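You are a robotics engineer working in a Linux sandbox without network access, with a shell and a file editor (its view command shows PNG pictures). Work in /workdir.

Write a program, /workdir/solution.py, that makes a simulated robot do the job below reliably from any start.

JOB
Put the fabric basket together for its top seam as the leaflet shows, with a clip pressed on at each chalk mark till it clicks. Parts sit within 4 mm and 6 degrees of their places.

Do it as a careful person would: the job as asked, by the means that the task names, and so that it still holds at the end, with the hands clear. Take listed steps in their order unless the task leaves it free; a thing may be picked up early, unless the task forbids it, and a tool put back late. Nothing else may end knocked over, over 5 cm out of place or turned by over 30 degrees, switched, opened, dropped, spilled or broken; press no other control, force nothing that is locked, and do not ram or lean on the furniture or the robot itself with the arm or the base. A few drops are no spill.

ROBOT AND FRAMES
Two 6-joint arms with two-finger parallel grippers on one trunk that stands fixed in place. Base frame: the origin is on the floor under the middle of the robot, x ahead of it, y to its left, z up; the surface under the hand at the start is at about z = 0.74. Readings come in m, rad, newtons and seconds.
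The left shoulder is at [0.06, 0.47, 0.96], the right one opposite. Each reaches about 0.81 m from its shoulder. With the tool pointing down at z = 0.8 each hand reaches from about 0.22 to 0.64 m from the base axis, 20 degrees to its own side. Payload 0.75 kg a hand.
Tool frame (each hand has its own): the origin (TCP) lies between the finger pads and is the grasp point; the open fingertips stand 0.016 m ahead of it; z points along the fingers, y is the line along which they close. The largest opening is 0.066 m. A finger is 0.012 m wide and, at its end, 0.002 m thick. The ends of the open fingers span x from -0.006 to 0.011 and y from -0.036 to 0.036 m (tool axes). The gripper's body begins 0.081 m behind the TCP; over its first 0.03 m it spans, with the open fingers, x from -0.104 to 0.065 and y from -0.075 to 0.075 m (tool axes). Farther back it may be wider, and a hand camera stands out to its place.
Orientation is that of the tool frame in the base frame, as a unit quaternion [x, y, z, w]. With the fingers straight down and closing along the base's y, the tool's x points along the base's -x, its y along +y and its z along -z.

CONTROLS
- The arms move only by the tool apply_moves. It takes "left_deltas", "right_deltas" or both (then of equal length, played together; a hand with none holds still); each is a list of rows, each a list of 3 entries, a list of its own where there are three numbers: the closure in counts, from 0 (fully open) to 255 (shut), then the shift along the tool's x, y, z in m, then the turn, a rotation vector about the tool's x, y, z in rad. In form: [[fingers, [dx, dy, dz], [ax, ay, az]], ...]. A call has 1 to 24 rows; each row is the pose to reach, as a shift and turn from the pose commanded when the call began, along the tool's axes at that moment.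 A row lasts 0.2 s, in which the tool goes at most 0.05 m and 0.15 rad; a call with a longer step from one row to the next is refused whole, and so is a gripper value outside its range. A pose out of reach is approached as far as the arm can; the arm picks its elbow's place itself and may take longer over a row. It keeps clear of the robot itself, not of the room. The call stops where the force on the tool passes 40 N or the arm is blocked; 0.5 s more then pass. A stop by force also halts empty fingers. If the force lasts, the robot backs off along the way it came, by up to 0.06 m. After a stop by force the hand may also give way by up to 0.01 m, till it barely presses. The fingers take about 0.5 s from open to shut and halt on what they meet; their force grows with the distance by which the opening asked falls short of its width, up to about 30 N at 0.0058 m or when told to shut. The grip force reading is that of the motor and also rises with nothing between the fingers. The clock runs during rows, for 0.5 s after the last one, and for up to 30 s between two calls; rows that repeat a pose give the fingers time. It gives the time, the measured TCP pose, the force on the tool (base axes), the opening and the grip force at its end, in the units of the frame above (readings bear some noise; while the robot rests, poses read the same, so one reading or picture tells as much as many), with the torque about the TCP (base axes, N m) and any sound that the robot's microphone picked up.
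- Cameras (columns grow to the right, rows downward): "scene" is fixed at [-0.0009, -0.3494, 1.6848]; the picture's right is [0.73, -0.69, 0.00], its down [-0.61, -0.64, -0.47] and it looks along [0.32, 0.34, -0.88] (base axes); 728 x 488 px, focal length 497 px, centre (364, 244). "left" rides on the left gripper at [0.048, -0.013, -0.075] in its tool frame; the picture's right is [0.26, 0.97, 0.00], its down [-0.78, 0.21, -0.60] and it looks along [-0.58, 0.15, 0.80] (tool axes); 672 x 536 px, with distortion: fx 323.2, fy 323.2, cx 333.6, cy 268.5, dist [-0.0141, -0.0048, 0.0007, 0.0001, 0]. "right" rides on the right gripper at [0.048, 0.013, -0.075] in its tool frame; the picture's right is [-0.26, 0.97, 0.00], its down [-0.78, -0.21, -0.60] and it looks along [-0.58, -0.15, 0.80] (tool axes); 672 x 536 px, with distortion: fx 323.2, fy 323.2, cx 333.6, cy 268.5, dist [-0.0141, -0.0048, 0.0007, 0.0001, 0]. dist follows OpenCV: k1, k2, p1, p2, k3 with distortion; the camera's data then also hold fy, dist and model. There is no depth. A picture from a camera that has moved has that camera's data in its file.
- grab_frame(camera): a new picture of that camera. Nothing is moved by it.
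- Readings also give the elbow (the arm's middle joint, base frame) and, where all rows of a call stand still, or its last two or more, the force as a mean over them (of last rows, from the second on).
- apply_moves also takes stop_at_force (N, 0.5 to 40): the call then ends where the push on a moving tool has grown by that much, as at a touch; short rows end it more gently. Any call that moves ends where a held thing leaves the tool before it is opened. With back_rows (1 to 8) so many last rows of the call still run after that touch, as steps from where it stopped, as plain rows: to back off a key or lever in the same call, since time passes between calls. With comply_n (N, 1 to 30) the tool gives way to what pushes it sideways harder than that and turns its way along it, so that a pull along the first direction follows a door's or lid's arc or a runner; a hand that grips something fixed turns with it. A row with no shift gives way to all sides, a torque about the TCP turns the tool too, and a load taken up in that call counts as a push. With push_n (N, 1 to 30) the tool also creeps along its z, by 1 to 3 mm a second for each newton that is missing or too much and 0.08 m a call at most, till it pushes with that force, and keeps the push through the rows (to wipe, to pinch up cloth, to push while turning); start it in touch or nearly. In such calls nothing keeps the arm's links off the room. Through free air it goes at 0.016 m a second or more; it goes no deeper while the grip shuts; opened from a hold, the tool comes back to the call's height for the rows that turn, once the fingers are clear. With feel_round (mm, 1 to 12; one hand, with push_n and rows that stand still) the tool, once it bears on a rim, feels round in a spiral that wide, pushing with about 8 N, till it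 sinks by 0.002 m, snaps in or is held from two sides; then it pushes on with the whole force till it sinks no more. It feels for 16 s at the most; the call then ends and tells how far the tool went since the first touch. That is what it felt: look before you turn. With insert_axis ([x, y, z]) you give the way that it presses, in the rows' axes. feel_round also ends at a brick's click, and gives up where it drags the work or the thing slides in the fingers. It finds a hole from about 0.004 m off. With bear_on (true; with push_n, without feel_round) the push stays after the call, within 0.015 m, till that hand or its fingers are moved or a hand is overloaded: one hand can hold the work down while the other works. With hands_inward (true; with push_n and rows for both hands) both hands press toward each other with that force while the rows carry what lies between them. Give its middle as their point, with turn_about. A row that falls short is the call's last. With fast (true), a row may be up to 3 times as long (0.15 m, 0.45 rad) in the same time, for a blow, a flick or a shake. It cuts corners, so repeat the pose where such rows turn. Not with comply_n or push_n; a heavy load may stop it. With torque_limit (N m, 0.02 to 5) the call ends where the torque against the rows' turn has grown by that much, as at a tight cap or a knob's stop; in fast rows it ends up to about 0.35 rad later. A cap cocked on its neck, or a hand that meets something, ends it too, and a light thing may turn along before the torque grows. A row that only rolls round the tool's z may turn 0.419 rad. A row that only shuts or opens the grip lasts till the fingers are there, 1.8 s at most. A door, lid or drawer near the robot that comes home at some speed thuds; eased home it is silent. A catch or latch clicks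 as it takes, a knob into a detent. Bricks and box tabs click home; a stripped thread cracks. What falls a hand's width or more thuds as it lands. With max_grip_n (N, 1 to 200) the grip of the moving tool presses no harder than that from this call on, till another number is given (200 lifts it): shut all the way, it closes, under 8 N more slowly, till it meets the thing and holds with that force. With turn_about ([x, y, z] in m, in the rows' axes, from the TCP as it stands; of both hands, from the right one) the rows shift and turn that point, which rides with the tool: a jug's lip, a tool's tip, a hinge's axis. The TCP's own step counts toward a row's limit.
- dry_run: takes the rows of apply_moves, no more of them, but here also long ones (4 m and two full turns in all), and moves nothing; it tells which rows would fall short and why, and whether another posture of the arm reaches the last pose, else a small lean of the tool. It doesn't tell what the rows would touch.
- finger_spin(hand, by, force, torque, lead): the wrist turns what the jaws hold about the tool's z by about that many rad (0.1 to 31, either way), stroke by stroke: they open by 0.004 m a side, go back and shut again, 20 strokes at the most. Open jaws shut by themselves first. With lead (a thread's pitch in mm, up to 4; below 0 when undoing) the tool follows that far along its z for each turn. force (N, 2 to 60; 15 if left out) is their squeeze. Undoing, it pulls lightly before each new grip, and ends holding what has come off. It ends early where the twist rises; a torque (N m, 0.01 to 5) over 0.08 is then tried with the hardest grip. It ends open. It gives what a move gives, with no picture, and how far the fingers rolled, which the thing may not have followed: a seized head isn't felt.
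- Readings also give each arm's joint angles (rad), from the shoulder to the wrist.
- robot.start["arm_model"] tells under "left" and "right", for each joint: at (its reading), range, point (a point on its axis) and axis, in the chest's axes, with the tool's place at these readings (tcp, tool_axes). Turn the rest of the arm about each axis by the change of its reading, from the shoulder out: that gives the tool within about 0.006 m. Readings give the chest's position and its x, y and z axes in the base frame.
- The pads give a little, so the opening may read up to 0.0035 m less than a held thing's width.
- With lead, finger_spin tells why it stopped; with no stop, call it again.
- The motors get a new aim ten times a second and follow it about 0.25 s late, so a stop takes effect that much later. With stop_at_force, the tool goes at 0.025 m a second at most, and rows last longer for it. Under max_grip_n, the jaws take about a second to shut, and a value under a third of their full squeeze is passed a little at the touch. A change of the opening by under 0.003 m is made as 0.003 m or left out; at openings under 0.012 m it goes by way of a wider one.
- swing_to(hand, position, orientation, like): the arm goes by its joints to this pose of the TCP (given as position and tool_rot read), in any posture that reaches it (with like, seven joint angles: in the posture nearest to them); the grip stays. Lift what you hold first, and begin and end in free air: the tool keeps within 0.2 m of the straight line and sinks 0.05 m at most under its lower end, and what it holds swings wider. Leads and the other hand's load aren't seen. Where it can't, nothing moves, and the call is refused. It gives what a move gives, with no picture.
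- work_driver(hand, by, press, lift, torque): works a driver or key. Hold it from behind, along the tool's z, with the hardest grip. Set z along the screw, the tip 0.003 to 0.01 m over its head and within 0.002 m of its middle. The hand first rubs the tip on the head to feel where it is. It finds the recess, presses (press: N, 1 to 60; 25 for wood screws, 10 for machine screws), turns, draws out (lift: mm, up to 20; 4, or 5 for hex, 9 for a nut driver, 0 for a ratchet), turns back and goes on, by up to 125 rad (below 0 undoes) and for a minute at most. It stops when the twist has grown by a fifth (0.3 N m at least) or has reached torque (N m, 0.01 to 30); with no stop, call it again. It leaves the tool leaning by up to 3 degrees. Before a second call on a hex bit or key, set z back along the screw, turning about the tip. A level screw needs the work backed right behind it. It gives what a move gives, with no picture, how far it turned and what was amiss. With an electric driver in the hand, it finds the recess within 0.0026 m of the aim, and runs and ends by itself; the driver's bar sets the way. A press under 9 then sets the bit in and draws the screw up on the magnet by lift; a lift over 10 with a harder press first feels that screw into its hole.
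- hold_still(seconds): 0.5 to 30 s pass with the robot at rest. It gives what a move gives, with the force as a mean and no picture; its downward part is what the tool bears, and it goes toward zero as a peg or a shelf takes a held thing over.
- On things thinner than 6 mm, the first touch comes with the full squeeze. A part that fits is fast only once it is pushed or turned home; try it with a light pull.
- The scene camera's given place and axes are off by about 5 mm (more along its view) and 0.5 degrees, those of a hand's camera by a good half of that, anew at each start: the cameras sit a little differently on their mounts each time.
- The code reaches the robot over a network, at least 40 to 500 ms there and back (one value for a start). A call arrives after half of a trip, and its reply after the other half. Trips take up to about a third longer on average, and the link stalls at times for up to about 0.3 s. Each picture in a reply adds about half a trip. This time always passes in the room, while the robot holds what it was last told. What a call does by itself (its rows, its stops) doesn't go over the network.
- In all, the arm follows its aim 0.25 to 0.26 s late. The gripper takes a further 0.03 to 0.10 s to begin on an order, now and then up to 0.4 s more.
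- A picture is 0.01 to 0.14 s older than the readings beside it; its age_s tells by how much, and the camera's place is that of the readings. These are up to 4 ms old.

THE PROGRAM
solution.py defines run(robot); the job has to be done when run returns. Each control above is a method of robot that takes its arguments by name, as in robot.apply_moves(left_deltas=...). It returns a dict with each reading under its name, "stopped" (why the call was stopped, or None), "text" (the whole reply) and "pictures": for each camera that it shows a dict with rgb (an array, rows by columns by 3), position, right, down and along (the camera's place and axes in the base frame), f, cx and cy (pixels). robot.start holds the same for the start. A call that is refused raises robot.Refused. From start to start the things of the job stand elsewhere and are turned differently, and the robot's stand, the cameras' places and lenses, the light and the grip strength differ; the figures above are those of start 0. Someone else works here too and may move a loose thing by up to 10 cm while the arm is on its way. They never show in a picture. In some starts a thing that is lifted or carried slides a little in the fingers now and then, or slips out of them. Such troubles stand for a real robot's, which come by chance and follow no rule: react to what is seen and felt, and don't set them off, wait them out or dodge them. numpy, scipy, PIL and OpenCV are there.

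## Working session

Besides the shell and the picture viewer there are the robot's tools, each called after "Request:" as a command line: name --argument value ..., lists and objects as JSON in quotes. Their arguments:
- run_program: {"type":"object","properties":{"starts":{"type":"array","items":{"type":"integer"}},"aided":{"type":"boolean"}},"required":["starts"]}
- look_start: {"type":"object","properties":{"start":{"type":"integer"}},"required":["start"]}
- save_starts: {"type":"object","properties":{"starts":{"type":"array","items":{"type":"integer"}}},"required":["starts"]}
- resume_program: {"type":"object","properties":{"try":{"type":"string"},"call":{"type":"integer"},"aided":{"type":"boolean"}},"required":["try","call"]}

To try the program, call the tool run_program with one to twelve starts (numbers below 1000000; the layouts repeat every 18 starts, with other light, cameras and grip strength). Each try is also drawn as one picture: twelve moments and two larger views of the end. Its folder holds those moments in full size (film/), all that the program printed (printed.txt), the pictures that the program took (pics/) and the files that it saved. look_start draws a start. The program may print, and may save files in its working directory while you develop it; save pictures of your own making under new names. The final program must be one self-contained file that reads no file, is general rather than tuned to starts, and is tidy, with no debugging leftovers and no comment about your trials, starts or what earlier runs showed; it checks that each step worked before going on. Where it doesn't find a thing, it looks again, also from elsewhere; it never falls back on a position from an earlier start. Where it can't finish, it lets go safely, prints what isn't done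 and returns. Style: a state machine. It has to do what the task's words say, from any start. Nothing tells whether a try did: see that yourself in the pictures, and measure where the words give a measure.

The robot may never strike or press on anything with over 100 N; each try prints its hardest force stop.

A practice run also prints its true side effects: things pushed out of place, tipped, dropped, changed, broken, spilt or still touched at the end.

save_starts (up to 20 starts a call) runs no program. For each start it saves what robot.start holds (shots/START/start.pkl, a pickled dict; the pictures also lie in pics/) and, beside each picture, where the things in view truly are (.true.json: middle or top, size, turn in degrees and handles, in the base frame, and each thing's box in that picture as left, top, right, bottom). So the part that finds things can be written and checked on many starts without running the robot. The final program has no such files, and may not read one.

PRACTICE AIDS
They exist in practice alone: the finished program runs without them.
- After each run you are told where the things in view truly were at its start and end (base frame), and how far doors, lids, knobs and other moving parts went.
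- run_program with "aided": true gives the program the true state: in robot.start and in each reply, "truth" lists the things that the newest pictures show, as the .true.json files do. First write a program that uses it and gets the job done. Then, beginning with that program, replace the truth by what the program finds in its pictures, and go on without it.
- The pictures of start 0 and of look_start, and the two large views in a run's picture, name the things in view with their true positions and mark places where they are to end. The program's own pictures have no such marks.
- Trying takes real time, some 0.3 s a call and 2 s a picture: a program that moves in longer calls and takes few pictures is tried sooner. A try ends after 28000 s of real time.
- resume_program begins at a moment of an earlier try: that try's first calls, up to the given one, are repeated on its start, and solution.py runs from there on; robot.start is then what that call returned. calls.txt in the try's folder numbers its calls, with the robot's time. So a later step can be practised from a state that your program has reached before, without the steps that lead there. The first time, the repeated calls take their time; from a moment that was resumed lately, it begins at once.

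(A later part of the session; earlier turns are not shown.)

View /workdir/v/a.png

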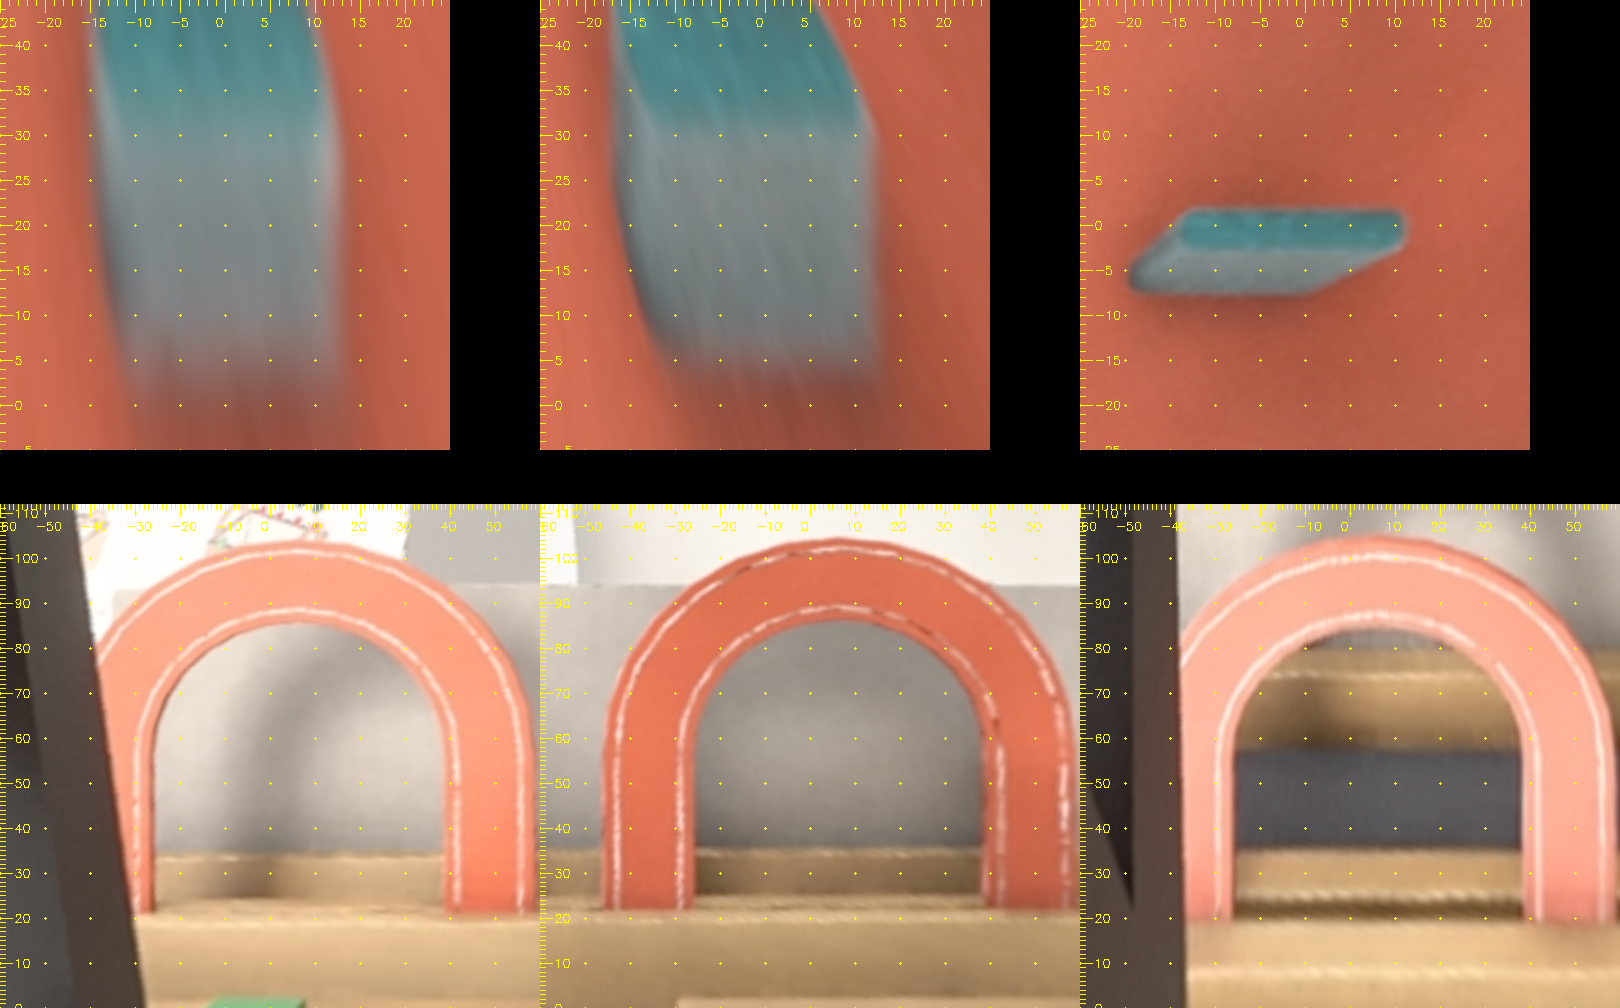

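View /workdir/v/b.png

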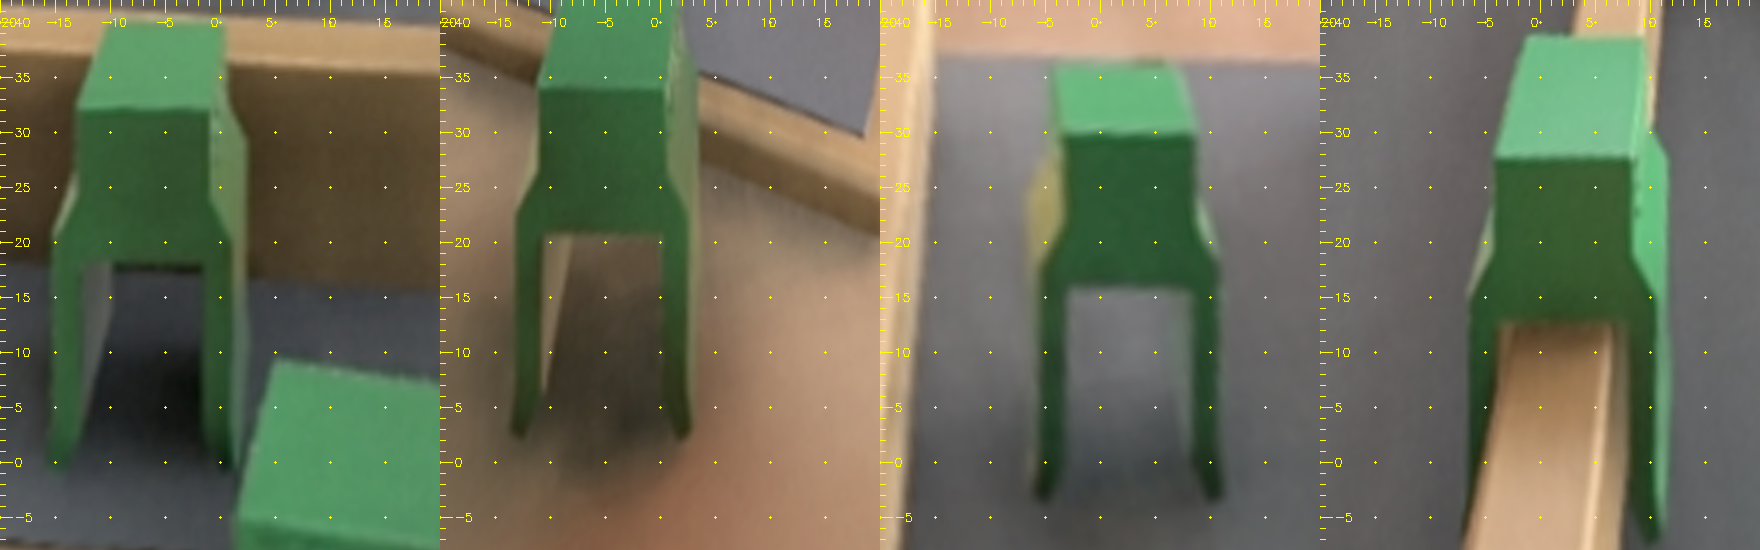

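```bash
cd /workdir; ls; wc -l src/* dev/*; ls runs; cat src/a_geom.py src/b_vision.py
```

```text
dev
pics
runs
shots
solution.py
src
start0
v
      81 src/a_geom.py
     271 src/b_vision.py
      47 src/c_models.py
      65 src/d_hand.py
     181 src/e_arm.py
      13 dev/a1.py
      61 dev/base0.py
       7 dev/finger.pkl
   89259 dev/fits.pkl
      78 dev/lib.py
       2 dev/mk.sh
      19 dev/mont.py
      20 dev/mount.pkl
      12 dev/t1.py
      12 dev/t10.py
       7 dev/t11.py
       9 dev/t12.py
      10 dev/t13.py
      15 dev/t14.py
       9 dev/t15.py
      17 dev/t16.py
      15 dev/t2.py
      29 dev/t3.py
      65 dev/t4.py
      17 dev/t5.py
      14 dev/t6.py
      29 dev/t7.py
      39 dev/t8.py
      32 dev/t9.py
      17 dev/tri.py
      26 dev/x1.py
      39 dev/x2.py
      38 dev/x3.py
      25 dev/xlib.py
      13 dev/zoom.py
   90593 total
002_start5
003_start0
004_start0
005_start0
006_start0
007_start0
007_start10
007_start14
007_start3
008_start0
009_start0
010_start0
011_start0
012_start0
import numpy as np
import cv2
from scipy.optimize import least_squares
from scipy.spatial.transform import Rotation

rad = np.radians
DOWN = np.diag([-1.0, 1.0, -1.0])
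UP = np.array([0.0, 0.0, 1.0])


# ---------------------------------------------------------------- geometry

def turn(vector):
    return cv2.Rodrigues(np.asarray(vector, float))[0]


def turn_of(R):
    return Rotation.from_matrix(R).as_rotvec()


def rx(a):
    return turn([a, 0, 0])


def ry(a):
    return turn([0, a, 0])


def rz(a):
    return turn([0, 0, a])


def unit(v):
    return v / (np.linalg.norm(v, axis=-1, keepdims=True) + 1e-12)


def wrap(a, period=2 * np.pi):
    return (a + period / 2) % period - period / 2


class Pose:
    """A rigid placement: position p and rotation R."""

    def __init__(self, p=(0, 0, 0), R=None):
        self.p = np.array(p, float)
        self.R = np.eye(3) if R is None else np.array(R, float)

    def __mul__(self, other):
        return Pose(self.p + self.R @ other.p, self.R @ other.R)

    def __call__(self, points):
        return np.asarray(points, float) @ self.R.T + self.p

    def inv(self):
        return Pose(-self.R.T @ self.p, self.R.T)

    def shifted(self, *d):
        return Pose(self.p + np.ravel(d), self.R)

    def turned(self, R, about):
        """Turned by R, given in the outer axes, about an outer point."""
        return Pose(about + R @ (self.p - about), R @ self.R)

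    def toward(self, other, share):
        return Pose(self.p + share * (other.p - self.p),
                    self.R @ turn(share * turn_of(self.R.T @ other.R)))

    def apart(self, other):
        return np.linalg.norm(self.p - other.p), np.linalg.norm(turn_of(self.R.T @ other.R))

    @property
    def yaw(self):
        return np.arctan2(self.R[1, 0], self.R[0, 0])

    @property
    def tilt(self):
        return np.arccos(np.clip(self.R[2, 2], -1, 1))


def flat(x, y, z, yaw=0.0):
    return Pose([x, y, z], rz(yaw))


# ---------------------------------------------------------------- pictures

def ramp(x, low, high):
    return np.clip((x - low) / (high - low), 0, 1)


class Shot:
    """A picture with its camera model and soft colour classes."""

    def __init__(self, picture, camera=None):
        self.rgb = picture['rgb'].astype(np.float32)
        self.h, self.w = self.rgb.shape[:2]
        u, _, v = np.linalg.svd(np.column_stack([picture[k] for k in ('right', 'down', 'along')]))
        self.read = Pose(picture['position'], u @ v)
        self.camera = camera or self.read
        self.f = np.array([picture['f'], picture.get('fy', picture['f'])])
        self.c = np.array([picture['cx'], picture['cy']]) - 0.5
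        self.dist = np.array(picture.get('dist', np.zeros(5)), float)
        self.free = np.ones((self.h, self.w), np.float32)
        self.maps = {}

    def distort(self, x):
        k1, k2, p1, p2, k3 = self.dist
        a, b = x[..., 0], x[..., 1]
        r2 = np.minimum(a * a + b * b, 4.0)
        k = 1 + r2 * (k1 + r2 * (k2 + r2 * k3))
        return np.stack([a * k + 2 * p1 * a * b + p2 * (r2 + 2 * a * a),
                         b * k + p1 * (r2 + 2 * b * b) + 2 * p2 * a * b], -1)

    def project(self, points):
        x = (points - self.camera.p) @ self.camera.R
        return self.distort(x[..., :2] / np.maximum(x[..., 2:], 1e-3)) * self.f + self.c

    def rays(self, pixels):
        seen = (np.asarray(pixels, float) - self.c) / self.f
        x = seen.copy()
        for _ in range(4):
            x += seen - self.distort(x)
        return unit(np.concatenate([x, np.ones_like(x[..., :1])], -1) @ self.camera.R.T)

    def on_level(self, pixels, z):
        d = self.rays(pixels)
        return self.camera.p + d * (z - self.camera.p[2]) / np.minimum(d[..., 2:], -1e-3)

    def sample(self, image, pixels):
        at = np.asarray(pixels, np.float32)
        rows = at.reshape(-1, at.shape[-2] if at.ndim > 2 else 1, 2)
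        got = cv2.remap(image, rows, None, cv2.INTER_LINEAR, borderMode=cv2.BORDER_CONSTANT)
        return got.reshape(at.shape[:-1] + image.shape[2:])

    def colour(self, name):
        if name not in self.maps:
            r, g, b = cv2.split(cv2.GaussianBlur(self.rgb, (0, 0), 0.7))
            top = np.maximum(np.maximum(r, g), b) + 8
            if name == 'red':
                m = ramp((r - g) / top, 0.16, 0.3) * ramp((g - b) / np.maximum(r - b, 1), 0.5, 0.3)
            elif name == 'green':
                m = ramp((g - r) / top, 0.12, 0.3) * ramp((g - b) / top, 0.08, 0.2)
            elif name == 'teal':
                m = ramp((g - r) / top, 0.05, 0.15) * ramp((g - b) / np.maximum(g - r, 1), 0.7, 0.45) \
                    * ramp((b - g) / np.maximum(g - r, 1), 0.7, 0.4)
            elif name == 'cool':
                m = ramp((r - g) / top, 0.4, 0.0)
            elif name == 'warm':
                m = ramp((r - b) / top, 0.0, 0.4)
            elif name == 'grey':
                m = ramp((top - 8 - np.minimum(np.minimum(r, g), b)) / top, 0.35, 0.12)
            elif name == 'light':
                m = np.log(g + 12) / 1.2
            self.maps[name] = m.astype(np.float32)
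        return self.maps[name]


class Model:
    """A rigid thing made of blocks (given in mm), with the outline samples that a camera may see of it."""

    def __init__(self, spacing=4.0):
        self.spacing = spacing
        self.blocks, self.rows = [], []

    def block(self, low, high, kind, rounding=0.0, outline='xyz', margin=0.0, spacing=None, place=Pose()):
        low, high, r = np.minimum(low, high), np.maximum(low, high), rounding
        self.blocks.append((place((low + high) / 2) / 1000, (high - low) / 2000, place.R, kind))
        for axis in ['xyz'.index(a) for a in outline]:
            i, j = (axis + 1) % 3, (axis + 2) % 3
            for si in (-1, 1):
                for sj in (-1, 1):
                    a = np.zeros(3)
                    a[i] = high[i] - r if si > 0 else low[i] + r
                    a[j] = high[j] - r if sj > 0 else low[j] + r
                    b = a.copy()
                    a[axis], b[axis] = low[axis] + r + margin, high[axis] - r - margin
                    self.edge(place(a), place(b), si * place.R[:, i], sj * place.R[:, j], r, kind, spacing)
        return self

    def edge(self, a, b, n1, n2, r, kind, spacing=None):
        """An edge between faces with the normals n1 and n2, rounded with radius r about a-b."""
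        a, b = np.array(a, float), np.array(b, float)
        n = max(1, int(round(np.linalg.norm(b - a) / (spacing or self.spacing))))
        for s in (np.arange(n) + 0.5) / n:
            self.rows.append(((a + s * (b - a)) / 1000, unit(b - a), n1, n2, r / 1000, kind))

    def done(self):
        self.P, self.T, self.N1, self.N2, self.r, self.of = (np.array(c) for c in zip(*self.rows))
        self.middle, self.half, self.axes, self.kind = (np.array(c) for c in zip(*self.blocks))
        return self

    def hit(self, origin, d):
        """Distance to, and kind of, the first block along each ray."""
        start = np.einsum('bi,bij->bj', origin - self.middle, self.axes)
        way = (d @ self.axes).transpose(1, 0, 2)
        inv = 1 / np.where(np.abs(way) < 1e-9, 1e-9, way)
        t1, t2 = (-self.half - start) * inv, (self.half - start) * inv
        near, far = np.minimum(t1, t2).max(2), np.maximum(t1, t2).min(2)
        near = np.where((near < far) & (near > 0), near, np.inf)
        first = near.argmin(1)
        depth = near[np.arange(len(d)), first]
        return depth, np.where(np.isfinite(depth), self.kind[first], '')

    def depth_in(self, points):
        """How deep each point lies in the model; outside, minus its distance."""
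        d = np.abs(((points[None] - self.middle[:, None]) @ self.axes)) - self.half[:, None]
        return -(np.linalg.norm(np.maximum(d, 0), axis=2) + np.minimum(d.max(2), 0)).min(0)


# What tells the inner side of an outline from its outer side: a colour class and its sign.
CONTRAST = {('red', ''): ('red', 1), ('red', 'cloth'): ('cool', -1), ('red', 'gap'): ('light', 1),
            ('chalk', 'red'): ('cool', 1), ('cloth', ''): (None, 0), ('cloth', 'red'): ('cool', 1),
            ('cloth', 'gap'): ('light', 1), ('tab', 'red'): ('cool', 1), ('green', ''): ('green', 1),
            ('card', ''): (None, 0), ('card', 'red'): ('cool', 1), ('card', 'wood'): ('warm', -1),
            ('card', 'gap'): ('light', 1), ('card', 'felt'): ('light', 1),
            ('wood', 'felt'): ('warm', 1), ('felt', 'wood'): ('warm', -1)}


def outline(shot, model, pose, others=()):
    """The visible outline samples: model points, picture places, outward normals, contrasts."""
    eye = pose.inv()(shot.camera.p)
    view = unit(model.P - eye)
    rim = (view * model.N1).sum(1) * (view * model.N2).sum(1) < 0
    T, r, of = model.T[rim], model.r[rim], model.of[rim]
    out = unit(np.cross(T, view[rim]))
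    out *= np.sign((out * (model.N1 + model.N2)[rim]).sum(1))[:, None]
    P = model.P[rim] + r[:, None] * out
    if len(P) == 0:
        return P, P[:, :2], P[:, :2], []
    at = shot.project(pose(P))
    along = shot.project(pose(P + 0.001 * T)) - at
    normal = unit(along[:, ::-1] * [1, -1])
    normal *= np.sign((normal * (shot.project(pose(P + 0.001 * out)) - at)).sum(1))[:, None]
    depth = np.linalg.norm(P - eye, axis=1)
    keep = (shot.sample(shot.free, at) > 0.99) & (np.linalg.norm(along, axis=1) > 0.05 / depth)
    keep &= (pose(P) - shot.camera.p) @ shot.camera.R[:, 2] > 0.02
    P, of, at, normal, depth, out, r = (x[keep] for x in (P, of, at, normal, depth, out, r))
    sides = []
    for offset in (-0.0003 + 0 * r, 0.0004 + 0.42 * r + 0.002 * depth):
        rays = unit(pose(P + offset[:, None] * out) - shot.camera.p)
        best, kind = np.full(len(P), np.inf), np.full(len(P), '', 'U8')
        for thing, place in ((model, pose),) + tuple(others):
            t, k = thing.hit(place.inv()(shot.camera.p), rays @ place.R)
            kind, best = np.where(t < best, k, kind), np.minimum(t, best)
        sides.append((best, kind))
    (near, inner), (beside, outer) = sides
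    rules = [CONTRAST.get((a, b), CONTRAST.get((a, '')) if a != b else None) for a, b in zip(of, outer)]
    keep = (inner == of) & (near > depth - 0.02) & (beside > depth - 0.004)
    keep &= np.array([x is not None for x in rules], bool)
    return P[keep], at[keep], normal[keep], [x for x, k in zip(rules, keep) if k]


def edge_scores(shot, at, normal, rules, reach):
    """Along each sample's normal, in half pixels: the offsets, how well an edge fits there, and the colours."""
    s = np.arange(-reach - 3, reach + 3.25, 0.5)
    tangent = normal[:, ::-1] * [1, -1]
    lines = [at[:, None] + s[None, :, None] * normal[:, None] + k * tangent[:, None] for k in (-1, 0, 1)]
    rgb = sum(shot.sample(shot.rgb, x) for x in lines) / 3
    a, b = rgb[:, 5:-7], rgb[:, 7:-5]
    change = np.linalg.norm(b - a, axis=2) / (0.5 * (a + b).max(2) + 25)
    score = np.tanh(4 * change) + 0.3 * np.minimum(change, 1)
    for name in {r[0] for r in rules} - {None}:
        rows = np.array([r[0] == name for r in rules])
        sign = np.array([r[1] for r in rules])[rows, None]
        m = sum(shot.sample(shot.colour(name), x[rows]) for x in lines) / 3
        drop = sign * (m[:, 2:-10] + m[:, 4:-8] - m[:, 8:-4] - m[:, 10:-2]) / 2
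        score[rows] = score[rows] * 0.6 * ramp(drop, -0.15, 0.3) + 0.5 * ramp(drop, 0, 0.9)
    return s[6:-6], score * (shot.sample(shot.free, lines[1])[:, 6:-6] > 0.99), rgb


def find_edges(shot, at, normal, rules, reach):
    """For each sample, the offset of the best edge along its normal, and how clear that edge is."""
    s, score, rgb = edge_scores(shot, at, normal, rules, reach)
    best = (score * np.exp(-0.5 * (s / (1.2 * reach)) ** 2)).argmax(1)
    rows = np.arange(len(at))
    clear = score[rows, best] * (best > 0) * (best < len(s) - 1)
    window = rgb[rows[:, None], best[:, None] + np.arange(13)]
    across = unit(window[:, 9:12].mean(1) - window[:, 1:4].mean(1))
    slope = np.maximum((np.diff(window, axis=1) * across[:, None]).sum(2), 0) ** 2 + 1e-6
    place = (np.arange(12) - 5.5) / 2
    offset = np.zeros(len(at))
    for _ in range(3):
        weight = slope * np.exp(-0.5 * ((place - offset[:, None]) / 1.3) ** 2)
        offset = (weight * place).sum(1) / weight.sum(1)
    return s[best] + offset, clear


def best_shift(s, score, J, middle, spread):
    """The small move that puts the most samples on edges at once, by a narrowing random search."""
    chance = np.random.default_rng(0)
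    cover = np.linalg.inv(J.T @ J / len(J) / (0.4 * s[-1]) ** 2 + np.diag(spread ** -2))
    x, rows = np.zeros(6), np.arange(len(J))
    for _ in range(9):
        tries = x + chance.standard_normal((500, 6)) @ np.linalg.cholesky(cover).T
        tries[0] = x
        blur = np.clip(0.35 * np.sqrt(((J @ cover) * J).sum(1).mean()), 0.5, 4)
        wide = cv2.dilate(score, np.ones((1, 2 * int(blur) + 1)))
        soft = np.pad(cv2.GaussianBlur(wide, (0, 1), blur, sigmaY=0.1), ((0, 0), (1, 1)))
        cells = np.clip(np.round(2 * (tries @ J.T - s[0])).astype(int) + 1, 0, len(s) + 1)
        merit = 0.6 * soft[rows, cells].sum(1) - 0.5 * (((tries - middle) / spread) ** 2).sum(1)
        elite = tries[np.argsort(-merit)[:20]]
        x = 0.5 * (elite[0] + elite.mean(0))
        cover = 0.2 * cover + 0.8 * (elite - x).T @ (elite - x) / len(elite)
    return x


class Fit:
    """A fitted pose, with the share and number of the outline samples that lie on edges."""

    def __init__(self, pose, share=0.0, count=0):
        self.pose, self.share, self.count = pose, share, count


def fit_outline(shot, model, pose, spread, reaches=(14, 6), others=(), anchor=None, pivot=(0, 0, 0)):
    """Moves a model until its outline lies on the picture's edges.

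    spread: how far it may plausibly lie from the anchor, along (m) and about (rad) its own axes at the pivot.
    reaches: the widths (pixels) of the searches before the fine fit.
    """
    centre, spread = Pose(pivot), np.array(spread, float)
    anchor = (anchor or pose) * centre
    result = Fit(pose)

    def slopes():
        now = shot.project(pose(P))
        ways = list(np.eye(3)) + [np.cross(e, P - centre.p) for e in np.eye(3)]
        off = (pose * centre).inv() * anchor
        return now, np.stack([((shot.project(pose(P + 1e-5 * d)) - now) * normal).sum(1) / 1e-5 for d in ways], 1), \
            np.r_[off.p, turn_of(off.R)]

    for stage, reach in enumerate(tuple(reaches) + (2.5, 2)):
        P, at, normal, rules = outline(shot, model, pose, others)
        if len(P) < 8:
            return Fit(pose)
        if stage < len(reaches):
            s, score, _ = edge_scores(shot, at, normal, rules, reach)
            x = best_shift(s, score.astype(np.float32), *slopes()[1:], spread)
            pose = pose * centre * Pose(x[:3], turn(x[3:])) * centre.inv()
            continue
        offset, clear = find_edges(shot, at, normal, rules, reach)
        goal = at + offset[:, None] * normal
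        trust = ramp(clear, 0.1, 0.5)
        for width in (2.0, 1.3, 0.9, 0.7):
            now, J, middle = slopes()
            miss = ((goal - now) * normal).sum(1)
            weight = trust / (1 + (miss / width) ** 2) ** 2 / (0.5 + width) ** 2
            x = np.linalg.solve(J.T @ (J * weight[:, None]) + np.diag(spread ** -2),
                                J.T @ (weight * miss) + middle / spread ** 2)
            pose = pose * centre * Pose(x[:3], turn(x[3:])) * centre.inv()
        good = (np.abs(miss) < 1.2) & (trust > 0.3)
        result = Fit(pose, good.mean(), int(good.sum()))
        result.debug = (now, goal, good, P, miss, normal)
    return result
```

```bash
cd /workdir; cat src/c_models.py src/d_hand.py src/e_arm.py
```

```text
# ---------------------------------------------------------------- the parts (mm, origin under the middle)

MARKS = (-63, -21, 21, 63)


def add_shell(m):
    m.block((-94, -69, 0), (94, 69, 4), 'red', outline='')
    for s in (-1, 1):
        m.block((-92, s * 70, 0.4), (92, s * 67, 100), 'red', 1.4, 'x', 5)
        m.block((s * 95, -67, 0.4), (s * 92, 67, 100), 'red', 1.4, 'y', 5)
        for x in MARKS:
            m.block((x - 1.35, s * 70.4, 72), (x + 1.35, s * 66.6, 100.4), 'chalk', spacing=3)
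        for t in (-1, 1):
            m.edge((s * 88.7, t * 63.7, 6), (s * 88.7, t * 63.7, 94), (s, 0, 0), (0, t, 0), 6.3, 'red')
    return m


def add_lining(m, z=0, ribs='xyz'):
    m.block((-87, -62, z), (87, 62, z + 3), 'cloth', outline='')
    for s in (-1, 1):
        m.block((-87, s * 63.5, z), (87, s * 61, z + 96), 'cloth', 1.1, 'x', 9)
        m.block((s * 88.5, -62, z), (s * 86, 62, z + 96), 'cloth', 1.1, 'y', 9)
        for t in (-1, 1):
            m.block((s * 86.5, t * 63.5, z + 5), (s * 78.5, t * 66.5, z + 94), 'cloth', 1, ribs)
            m.block((s * 88.5, t * 61.5, z + 5), (s * 91.5, t * 53.5, z + 94), 'cloth', 1, ribs)
    return m


def add_pad(m, z=0, L=83.5, W=58.5, H=4, tl=12, tw=2, th=34, rr=1.5, edges='xy'):
    m.block((-L, -W, z), (L, W, z + H), 'red', rr, edges, 3)
    return m.block((-tl, -tw, z + H), (tl, tw, z + th), 'tab', 1, spacing=2)


def basket_model(padded):
    m = add_lining(add_shell(Model()), 4, 'xy')
    for s in (-1, 1):
        m.block((-92, s * 67, 4), (92, s * 63.5, 94), 'gap', outline='')
        m.block((s * 92, -67, 4), (s * 88.5, 67, 94), 'gap', outline='')
    if padded:
        m.block((-83.5, -58.5, 7), (83.5, 58.5, 11), 'red', outline='')
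    return m.done()


SHELL, LINING, PAD = add_shell(Model()).done(), add_lining(Model()).done(), add_pad(Model()).done()
LINED, BASKET = basket_model(False), basket_model(True)


# ---------------------------------------------------------------- the hand as its camera sees it

def camera_mount(side):
    s = 1 if side == 'right' else -1
    u, _, v = np.linalg.svd(np.array([[-0.2565 * s, 0.9665, 0.001], [-0.7763, -0.206 * s, -0.5957],
                                      [-0.5759, -0.153 * s, 0.803]]).T)
    return Pose([0.0483, 0.0127 * s, -0.0748], u @ v)


# A finger in mm of the tool frame, y counted outward from its pad: hulls, then three straight edges.
FINGER_HULLS = (
    [(9, 0, 14), (-2, 0, 14), (9, 1.5, 14), (-2, 1.5, 14), (14.5, 12, -14), (14, 1, -14), (-22, 4, -48), (-22, 20, -48),
     (14, 2, -48), (14, 24, -48)],
    [(x, y, z) for x, z, low, high in ((14.5, -16, 1, 12), (22, -42, 4, 24), (27.5, -48, 5, 27), (28, -54, 5, 27),
                                       (20, -64, 3, 27), (-24, -64, 3, 27)) for y in (low, high)],
    [(x, y, z) for x, z in ((19, -58), (19, -70), (-30, -58), (-30, -70)) for y in (-2, 34)])
FINGER_EDGES = (((6.5, 0, 13.6), (0.5, -0.15, 13.3), 5), ((-3.4, 0.4, 9), (-16.3, 3.8, -30), 20),
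                ((9.6, 1.1, 10), (14, 10.3, -11), 20))


def hide_fingers(shot, tool, gap, margin=5):
    mask = np.zeros((shot.h, shot.w), np.uint8)
    for s in (-1, 1):
        for hull in FINGER_HULLS:
            at = shot.project(tool(np.array(hull) * [1, s, 1] / 1000 + [0, s * gap / 2, 0]))
            cv2.fillConvexPoly(mask, cv2.convexHull(np.round(at).astype(np.int32)), 1)
    mask = cv2.dilate(mask, cv2.getStructuringElement(cv2.MORPH_ELLIPSE, (2 * margin + 1,) * 2))
    mask[:2] = mask[-2:] = mask[:, :2] = mask[:, -2:] = 1
    shot.free = (1 - mask).astype(np.float32)


def find_mount(picture, side, gap):
    """Where the camera sits on the hand, from the edges of the open fingers. Gives pose and share."""
    shot, nominal = Shot(picture), camera_mount(side)
    P, T, inner = [], [], []
    for s in (-1, 1):
        for a, b, n in FINGER_EDGES:
            line = np.linspace(a, b, n) * [1, s, 1] / 1000 + [0, s * gap / 2, 0]
            P.append(line)
            T.append(np.tile(line[-1] - line[0], (n, 1)))
            inner.append(np.tile([0.002, s * (gap / 2 + 0.003), -0.005], (n, 1)))
    P, T, inner = np.vstack(P), np.vstack(T), np.vstack(inner)
    spread = np.array([0.002, 0.002, 0.003, 0.007, 0.007, 0.007])
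    x = np.zeros(6)

    def seen(x, points=P):
        shot.camera = Pose(nominal.p + x[:3], turn(x[3:]) @ nominal.R)
        return shot.project(points)

    for reach in (22, 14, 8, 4, 2):
        at = seen(x)
        normal = unit((seen(x, P + 0.01 * T) - at)[:, ::-1] * [1, -1])
        normal *= np.sign(((at - seen(x, inner)) * normal).sum(1))[:, None]
        offset, clear = find_edges(shot, at, normal, [('light', -1)] * len(P), reach)
        goal = at + offset[:, None] * normal
        for width in np.geomspace(reach, max(0.2 * reach, 0.7), 5):
            miss = ((goal - seen(x)) * normal).sum(1)
            J = np.stack([((seen(x + 1e-6 * e) - seen(x)) * normal).sum(1) / 1e-6 for e in np.eye(6)], 1)
            weight = ramp(clear, 0.05, 0.3) / (1 + (miss / width) ** 2) / (1 + width) ** 2
            x = x + np.linalg.solve(J.T @ (J * weight[:, None]) + np.diag(spread ** -2),
                                    J.T @ (weight * miss) - x / spread ** 2)
    seen(x)
    return shot.camera, np.mean((np.abs(miss) < 1.5) & (clear > 0.1))


# ---------------------------------------------------------------- the arms

SHOULDER = {'left': np.array([0.06, 0.47, 0.96]), 'right': np.array([0.06, -0.47, 0.96])}
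FLANGE = np.array([[0, 0, 1], [0, 1, 0], [-1, 0, 0.0]])
UPPER, ELBOW_OFFSET, FOREARM, HAND = 0.3, 0.0596, 0.3, 0.1997
LIMITS = np.array([[-2.9, 2.9], [-1.7, 1.15], [0.55, 3.0], [-1.5, 1.5], [0.3, 2.13], [-2.95, 2.95]])
OPEN = 0.066


def joints_for(side, pose):
    """The six joint angles for a tool pose; a pose too far away gives a stretched elbow."""
    w = pose.p - HAND * pose.R[:, 2] - SHOULDER[side]
    swing, r = np.arctan2(w[1], w[0]), np.hypot(w[0], w[1])
    link, kink = np.hypot(ELBOW_OFFSET, UPPER), np.arctan2(ELBOW_OFFSET, UPPER)
    bend = np.arccos(np.clip((w @ w - link ** 2 - FOREARM ** 2) / (2 * link * FOREARM), -1, 1))
    lift = np.arctan2(r, w[2]) - np.arctan2(FOREARM * np.sin(bend), link + FOREARM * np.cos(bend)) - kink
    M = (rz(swing) @ ry(lift + bend + kink - np.pi / 2)).T @ pose.R @ FLANGE.T
    return np.array([swing, lift, bend + kink, np.arctan2(M[1, 0], -M[2, 0]),
                     np.arccos(np.clip(M[0, 0], -1, 1)), np.arctan2(M[0, 1], M[0, 2])])


def pose_at(side, q):
    upper, fore = rz(q[0]) @ ry(q[1]), rz(q[0]) @ ry(q[1] + q[2] - np.pi / 2)
    R = fore @ rx(q[3]) @ ry(q[4]) @ rx(q[5]) @ FLANGE
    return Pose(SHOULDER[side] + upper @ [ELBOW_OFFSET, 0, UPPER] + FOREARM * fore[:, 0] + HAND * R[:, 2], R)


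def leeway(side, pose):
    """How far (rad) the joints stay inside their working range at a pose; negative out of reach."""
    q = joints_for(side, pose)
    return min((q - LIMITS[:, 0]).min(), (LIMITS[:, 1] - q).min())


class Blocked(Exception):
    """A move was out of reach or was stopped on its way."""


class Arm:
    """One arm. Poses are true ones: the joints' offsets are learned from what its camera sees."""

    def __init__(self, robot, side):
        self.robot, self.side = robot, side
        self.offset = np.zeros(6)
        self.lag = np.zeros(6)
        self.stroke_lag = np.array([0, 0.004, 0.008, 0, -0.006, 0])
        self.mount = camera_mount(side)
        self.mounts, self.sightings = [], []
        self.grip = 0
        self.take(robot.start)
        self.aim = self.q.copy()

    def take(self, reply):
        self.reply = reply
        read = Pose(reply[self.side + '_position'], Rotation.from_quat(reply[self.side + '_tool_rot']).as_matrix())
        self.q = joints_for(self.side, read)
        self.gap = reply[self.side + '_finger_gap']
        self.force = np.array(reply[self.side + '_wrist_force'])

    @property
    def now(self):
        return pose_at(self.side, self.q + self.offset)

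    @property
    def goal(self):
        return pose_at(self.side, self.aim - self.lag + self.offset)

    def leeway(self, *poses):
        q = np.array([joints_for(self.side, pose) for pose in poses]) - self.offset
        return min((q - LIMITS[:, 0]).min(), (LIMITS[:, 1] - q).min())

    def play(self, aims, **options):
        """Sends joint aims, one a row; steps that are too long for a row are split."""
        path, last = [], self.aim
        for q in aims:
            far, angle = pose_at(self.side, last).apart(pose_at(self.side, q))
            n = int(max(far / 0.04, angle / 0.125, np.abs(q - last).max() / 0.2)) + 1
            path += [last + (q - last) * (i + 1) / n for i in range(n)]
            last = q
        for first in range(0, len(path), 24):
            part = path[first:first + 24]
            back = pose_at(self.side, self.aim).inv()
            steps = [back * pose_at(self.side, q) for q in part]
            rows = [[self.grip, s.p.tolist(), turn_of(s.R).tolist()] for s in steps]
            self.take(self.robot.apply_moves(**{self.side + '_deltas': rows}, **options))
            self.aim = np.array(part[-1])
            if self.reply['stopped']:
                self.aim = self.q.copy()
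                raise Blocked(self.reply['stopped'])

    def aim_for(self, pose):
        if self.leeway(pose) < -0.05:
            raise Blocked('out of reach')
        return joints_for(self.side, pose) - self.offset + self.lag

    def straight(self, start, pose, step):
        far, angle = start.apart(pose)
        n = int(max(far, 0.25 * angle) / step) + 1
        return [self.aim_for(start.toward(pose, (i + 1) / n)) for i in range(n)]

    def line(self, *poses, step=0.02, **options):
        """Straight moves through the poses, with at most `step` metres a row."""
        self.play(sum((self.straight(a, b, step) for a, b in zip((self.goal,) + poses, poses)), []), **options)

    def travel(self, pose, height=0.93, step=0.03):
        """Up to a free height, across by the joints and down again."""
        start = self.goal
        ends = []
        for end in (start, pose):
            high = end.shifted(0, 0, max(0, height - end.p[2]))
            inward = unit((SHOULDER[self.side] - end.p) * [1, 1, 0])
            ends.append(next((p for p in (high.shifted(inward * d) for d in np.arange(0, 0.2, 0.01))
                              if self.leeway(p) >= 0), high))
        a, b = self.aim_for(ends[0]), self.aim_for(ends[1])
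        far, angle = ends[0].apart(ends[1])
        n = int(max(far, 0.25 * np.abs(a - b).max()) / step) + 1
        self.play(self.straight(start, ends[0], step) + [a + (b - a) * (i + 1) / n for i in range(n)]
                  + self.straight(ends[1], pose, step))

    def arrive(self, pose, point=(0, 0, 0), within=0.0007, rise=0.02, aside=0.005, tries=3):
        """Comes down onto a pose by a short stroke, which friction lets repeat well, till `point` is on its place."""
        sideways = unit(np.cross(UP, pose.p - SHOULDER[self.side]))
        for _ in range(tries):
            self.lag = self.stroke_lag
            start = pose.shifted(rise * UP + aside * (sideways + np.cross(UP, sideways)))
            self.play([self.aim_for(start)] * 2 + self.straight(start, pose, rise / 6))
            now = self.now
            miss, twist = pose(point) - now(point), turn_of(pose.R @ now.R.T)
            twist *= ramp(np.linalg.norm(twist), 0.004, 0.012)
            better = pose.turned(turn(twist), pose(point)).shifted(miss)
            self.stroke_lag = self.lag + 0.9 * (joints_for(self.side, better) - joints_for(self.side, pose))
            if np.linalg.norm(miss * [1, 1, 0.5]) < within and np.linalg.norm(twist) < 0.012:
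                break
        return np.linalg.norm(miss)

    def fingers(self, gap, rows=2, **options):
        self.grip = int(round(255 * (1 - min(gap, OPEN) / OPEN)))
        self.play([self.aim] * rows, **options)

    def look(self):
        picture = self.robot.grab_frame(camera=self.side)['pictures'][self.side]
        if self.gap > 0.064 and len(self.mounts) < 7:
            self.learn_mount(picture)
        shot = Shot(picture, self.now * self.mount)
        shot.q = self.q
        hide_fingers(shot, self.now, self.gap)
        return shot

    def learn_mount(self, picture):
        mount, share = find_mount(picture, self.side, self.gap)
        if share > 0.5:
            nominal = camera_mount(self.side).R
            self.mounts.append(np.r_[mount.p, turn_of(mount.R @ nominal.T)])
            x = np.median(self.mounts, 0)
            self.mount = Pose(x[:3], turn(x[3:]) @ nominal)

    def learn(self, shot, pose, level, name):
        """Refits the joints' offsets to all sightings of upright things, which stood still under one name."""
        seen = shot.camera.inv() * pose * Pose([0, 0, 0.1])
        self.sightings.append((name, level + 0.1, shot.q, seen))

        def misses(offset):
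            groups = {}
            for key, z, q, seen in self.sightings:
                groups.setdefault(key, []).append((pose_at(self.side, q + offset) * self.mount * seen, z))
            out = [offset / 0.025]
            for group in groups.values():
                v = np.array([np.r_[T.p - [0, 0, z], T.R[:2, 2], wrap(T.yaw - group[0][0].yaw, np.pi)] for T, z in group])
                out.append(((v - np.median(v, 0) * [1, 1, 0, 0, 0, 1]) / [0.001, 0.001, 0.001, 0.007, 0.007, 0.004]).ravel())
            return np.concatenate(out)

        self.offset = least_squares(misses, self.offset, loss='soft_l1', x_scale=0.01, max_nfev=15).x
        shot.camera = pose_at(self.side, shot.q + self.offset) * self.mount
        return shot.camera * seen * Pose([0, 0, -0.1])

    def view(self, point, distance, yaw, lean=0.0):
        """The tool pose that shows a point in the free part of the picture."""
        R = rz(yaw) @ ry(lean) @ DOWN
        sight = unit(self.mount.R @ [0, -0.2, 1])
        return Pose(point - R @ (self.mount.p + distance * sight), R)
```

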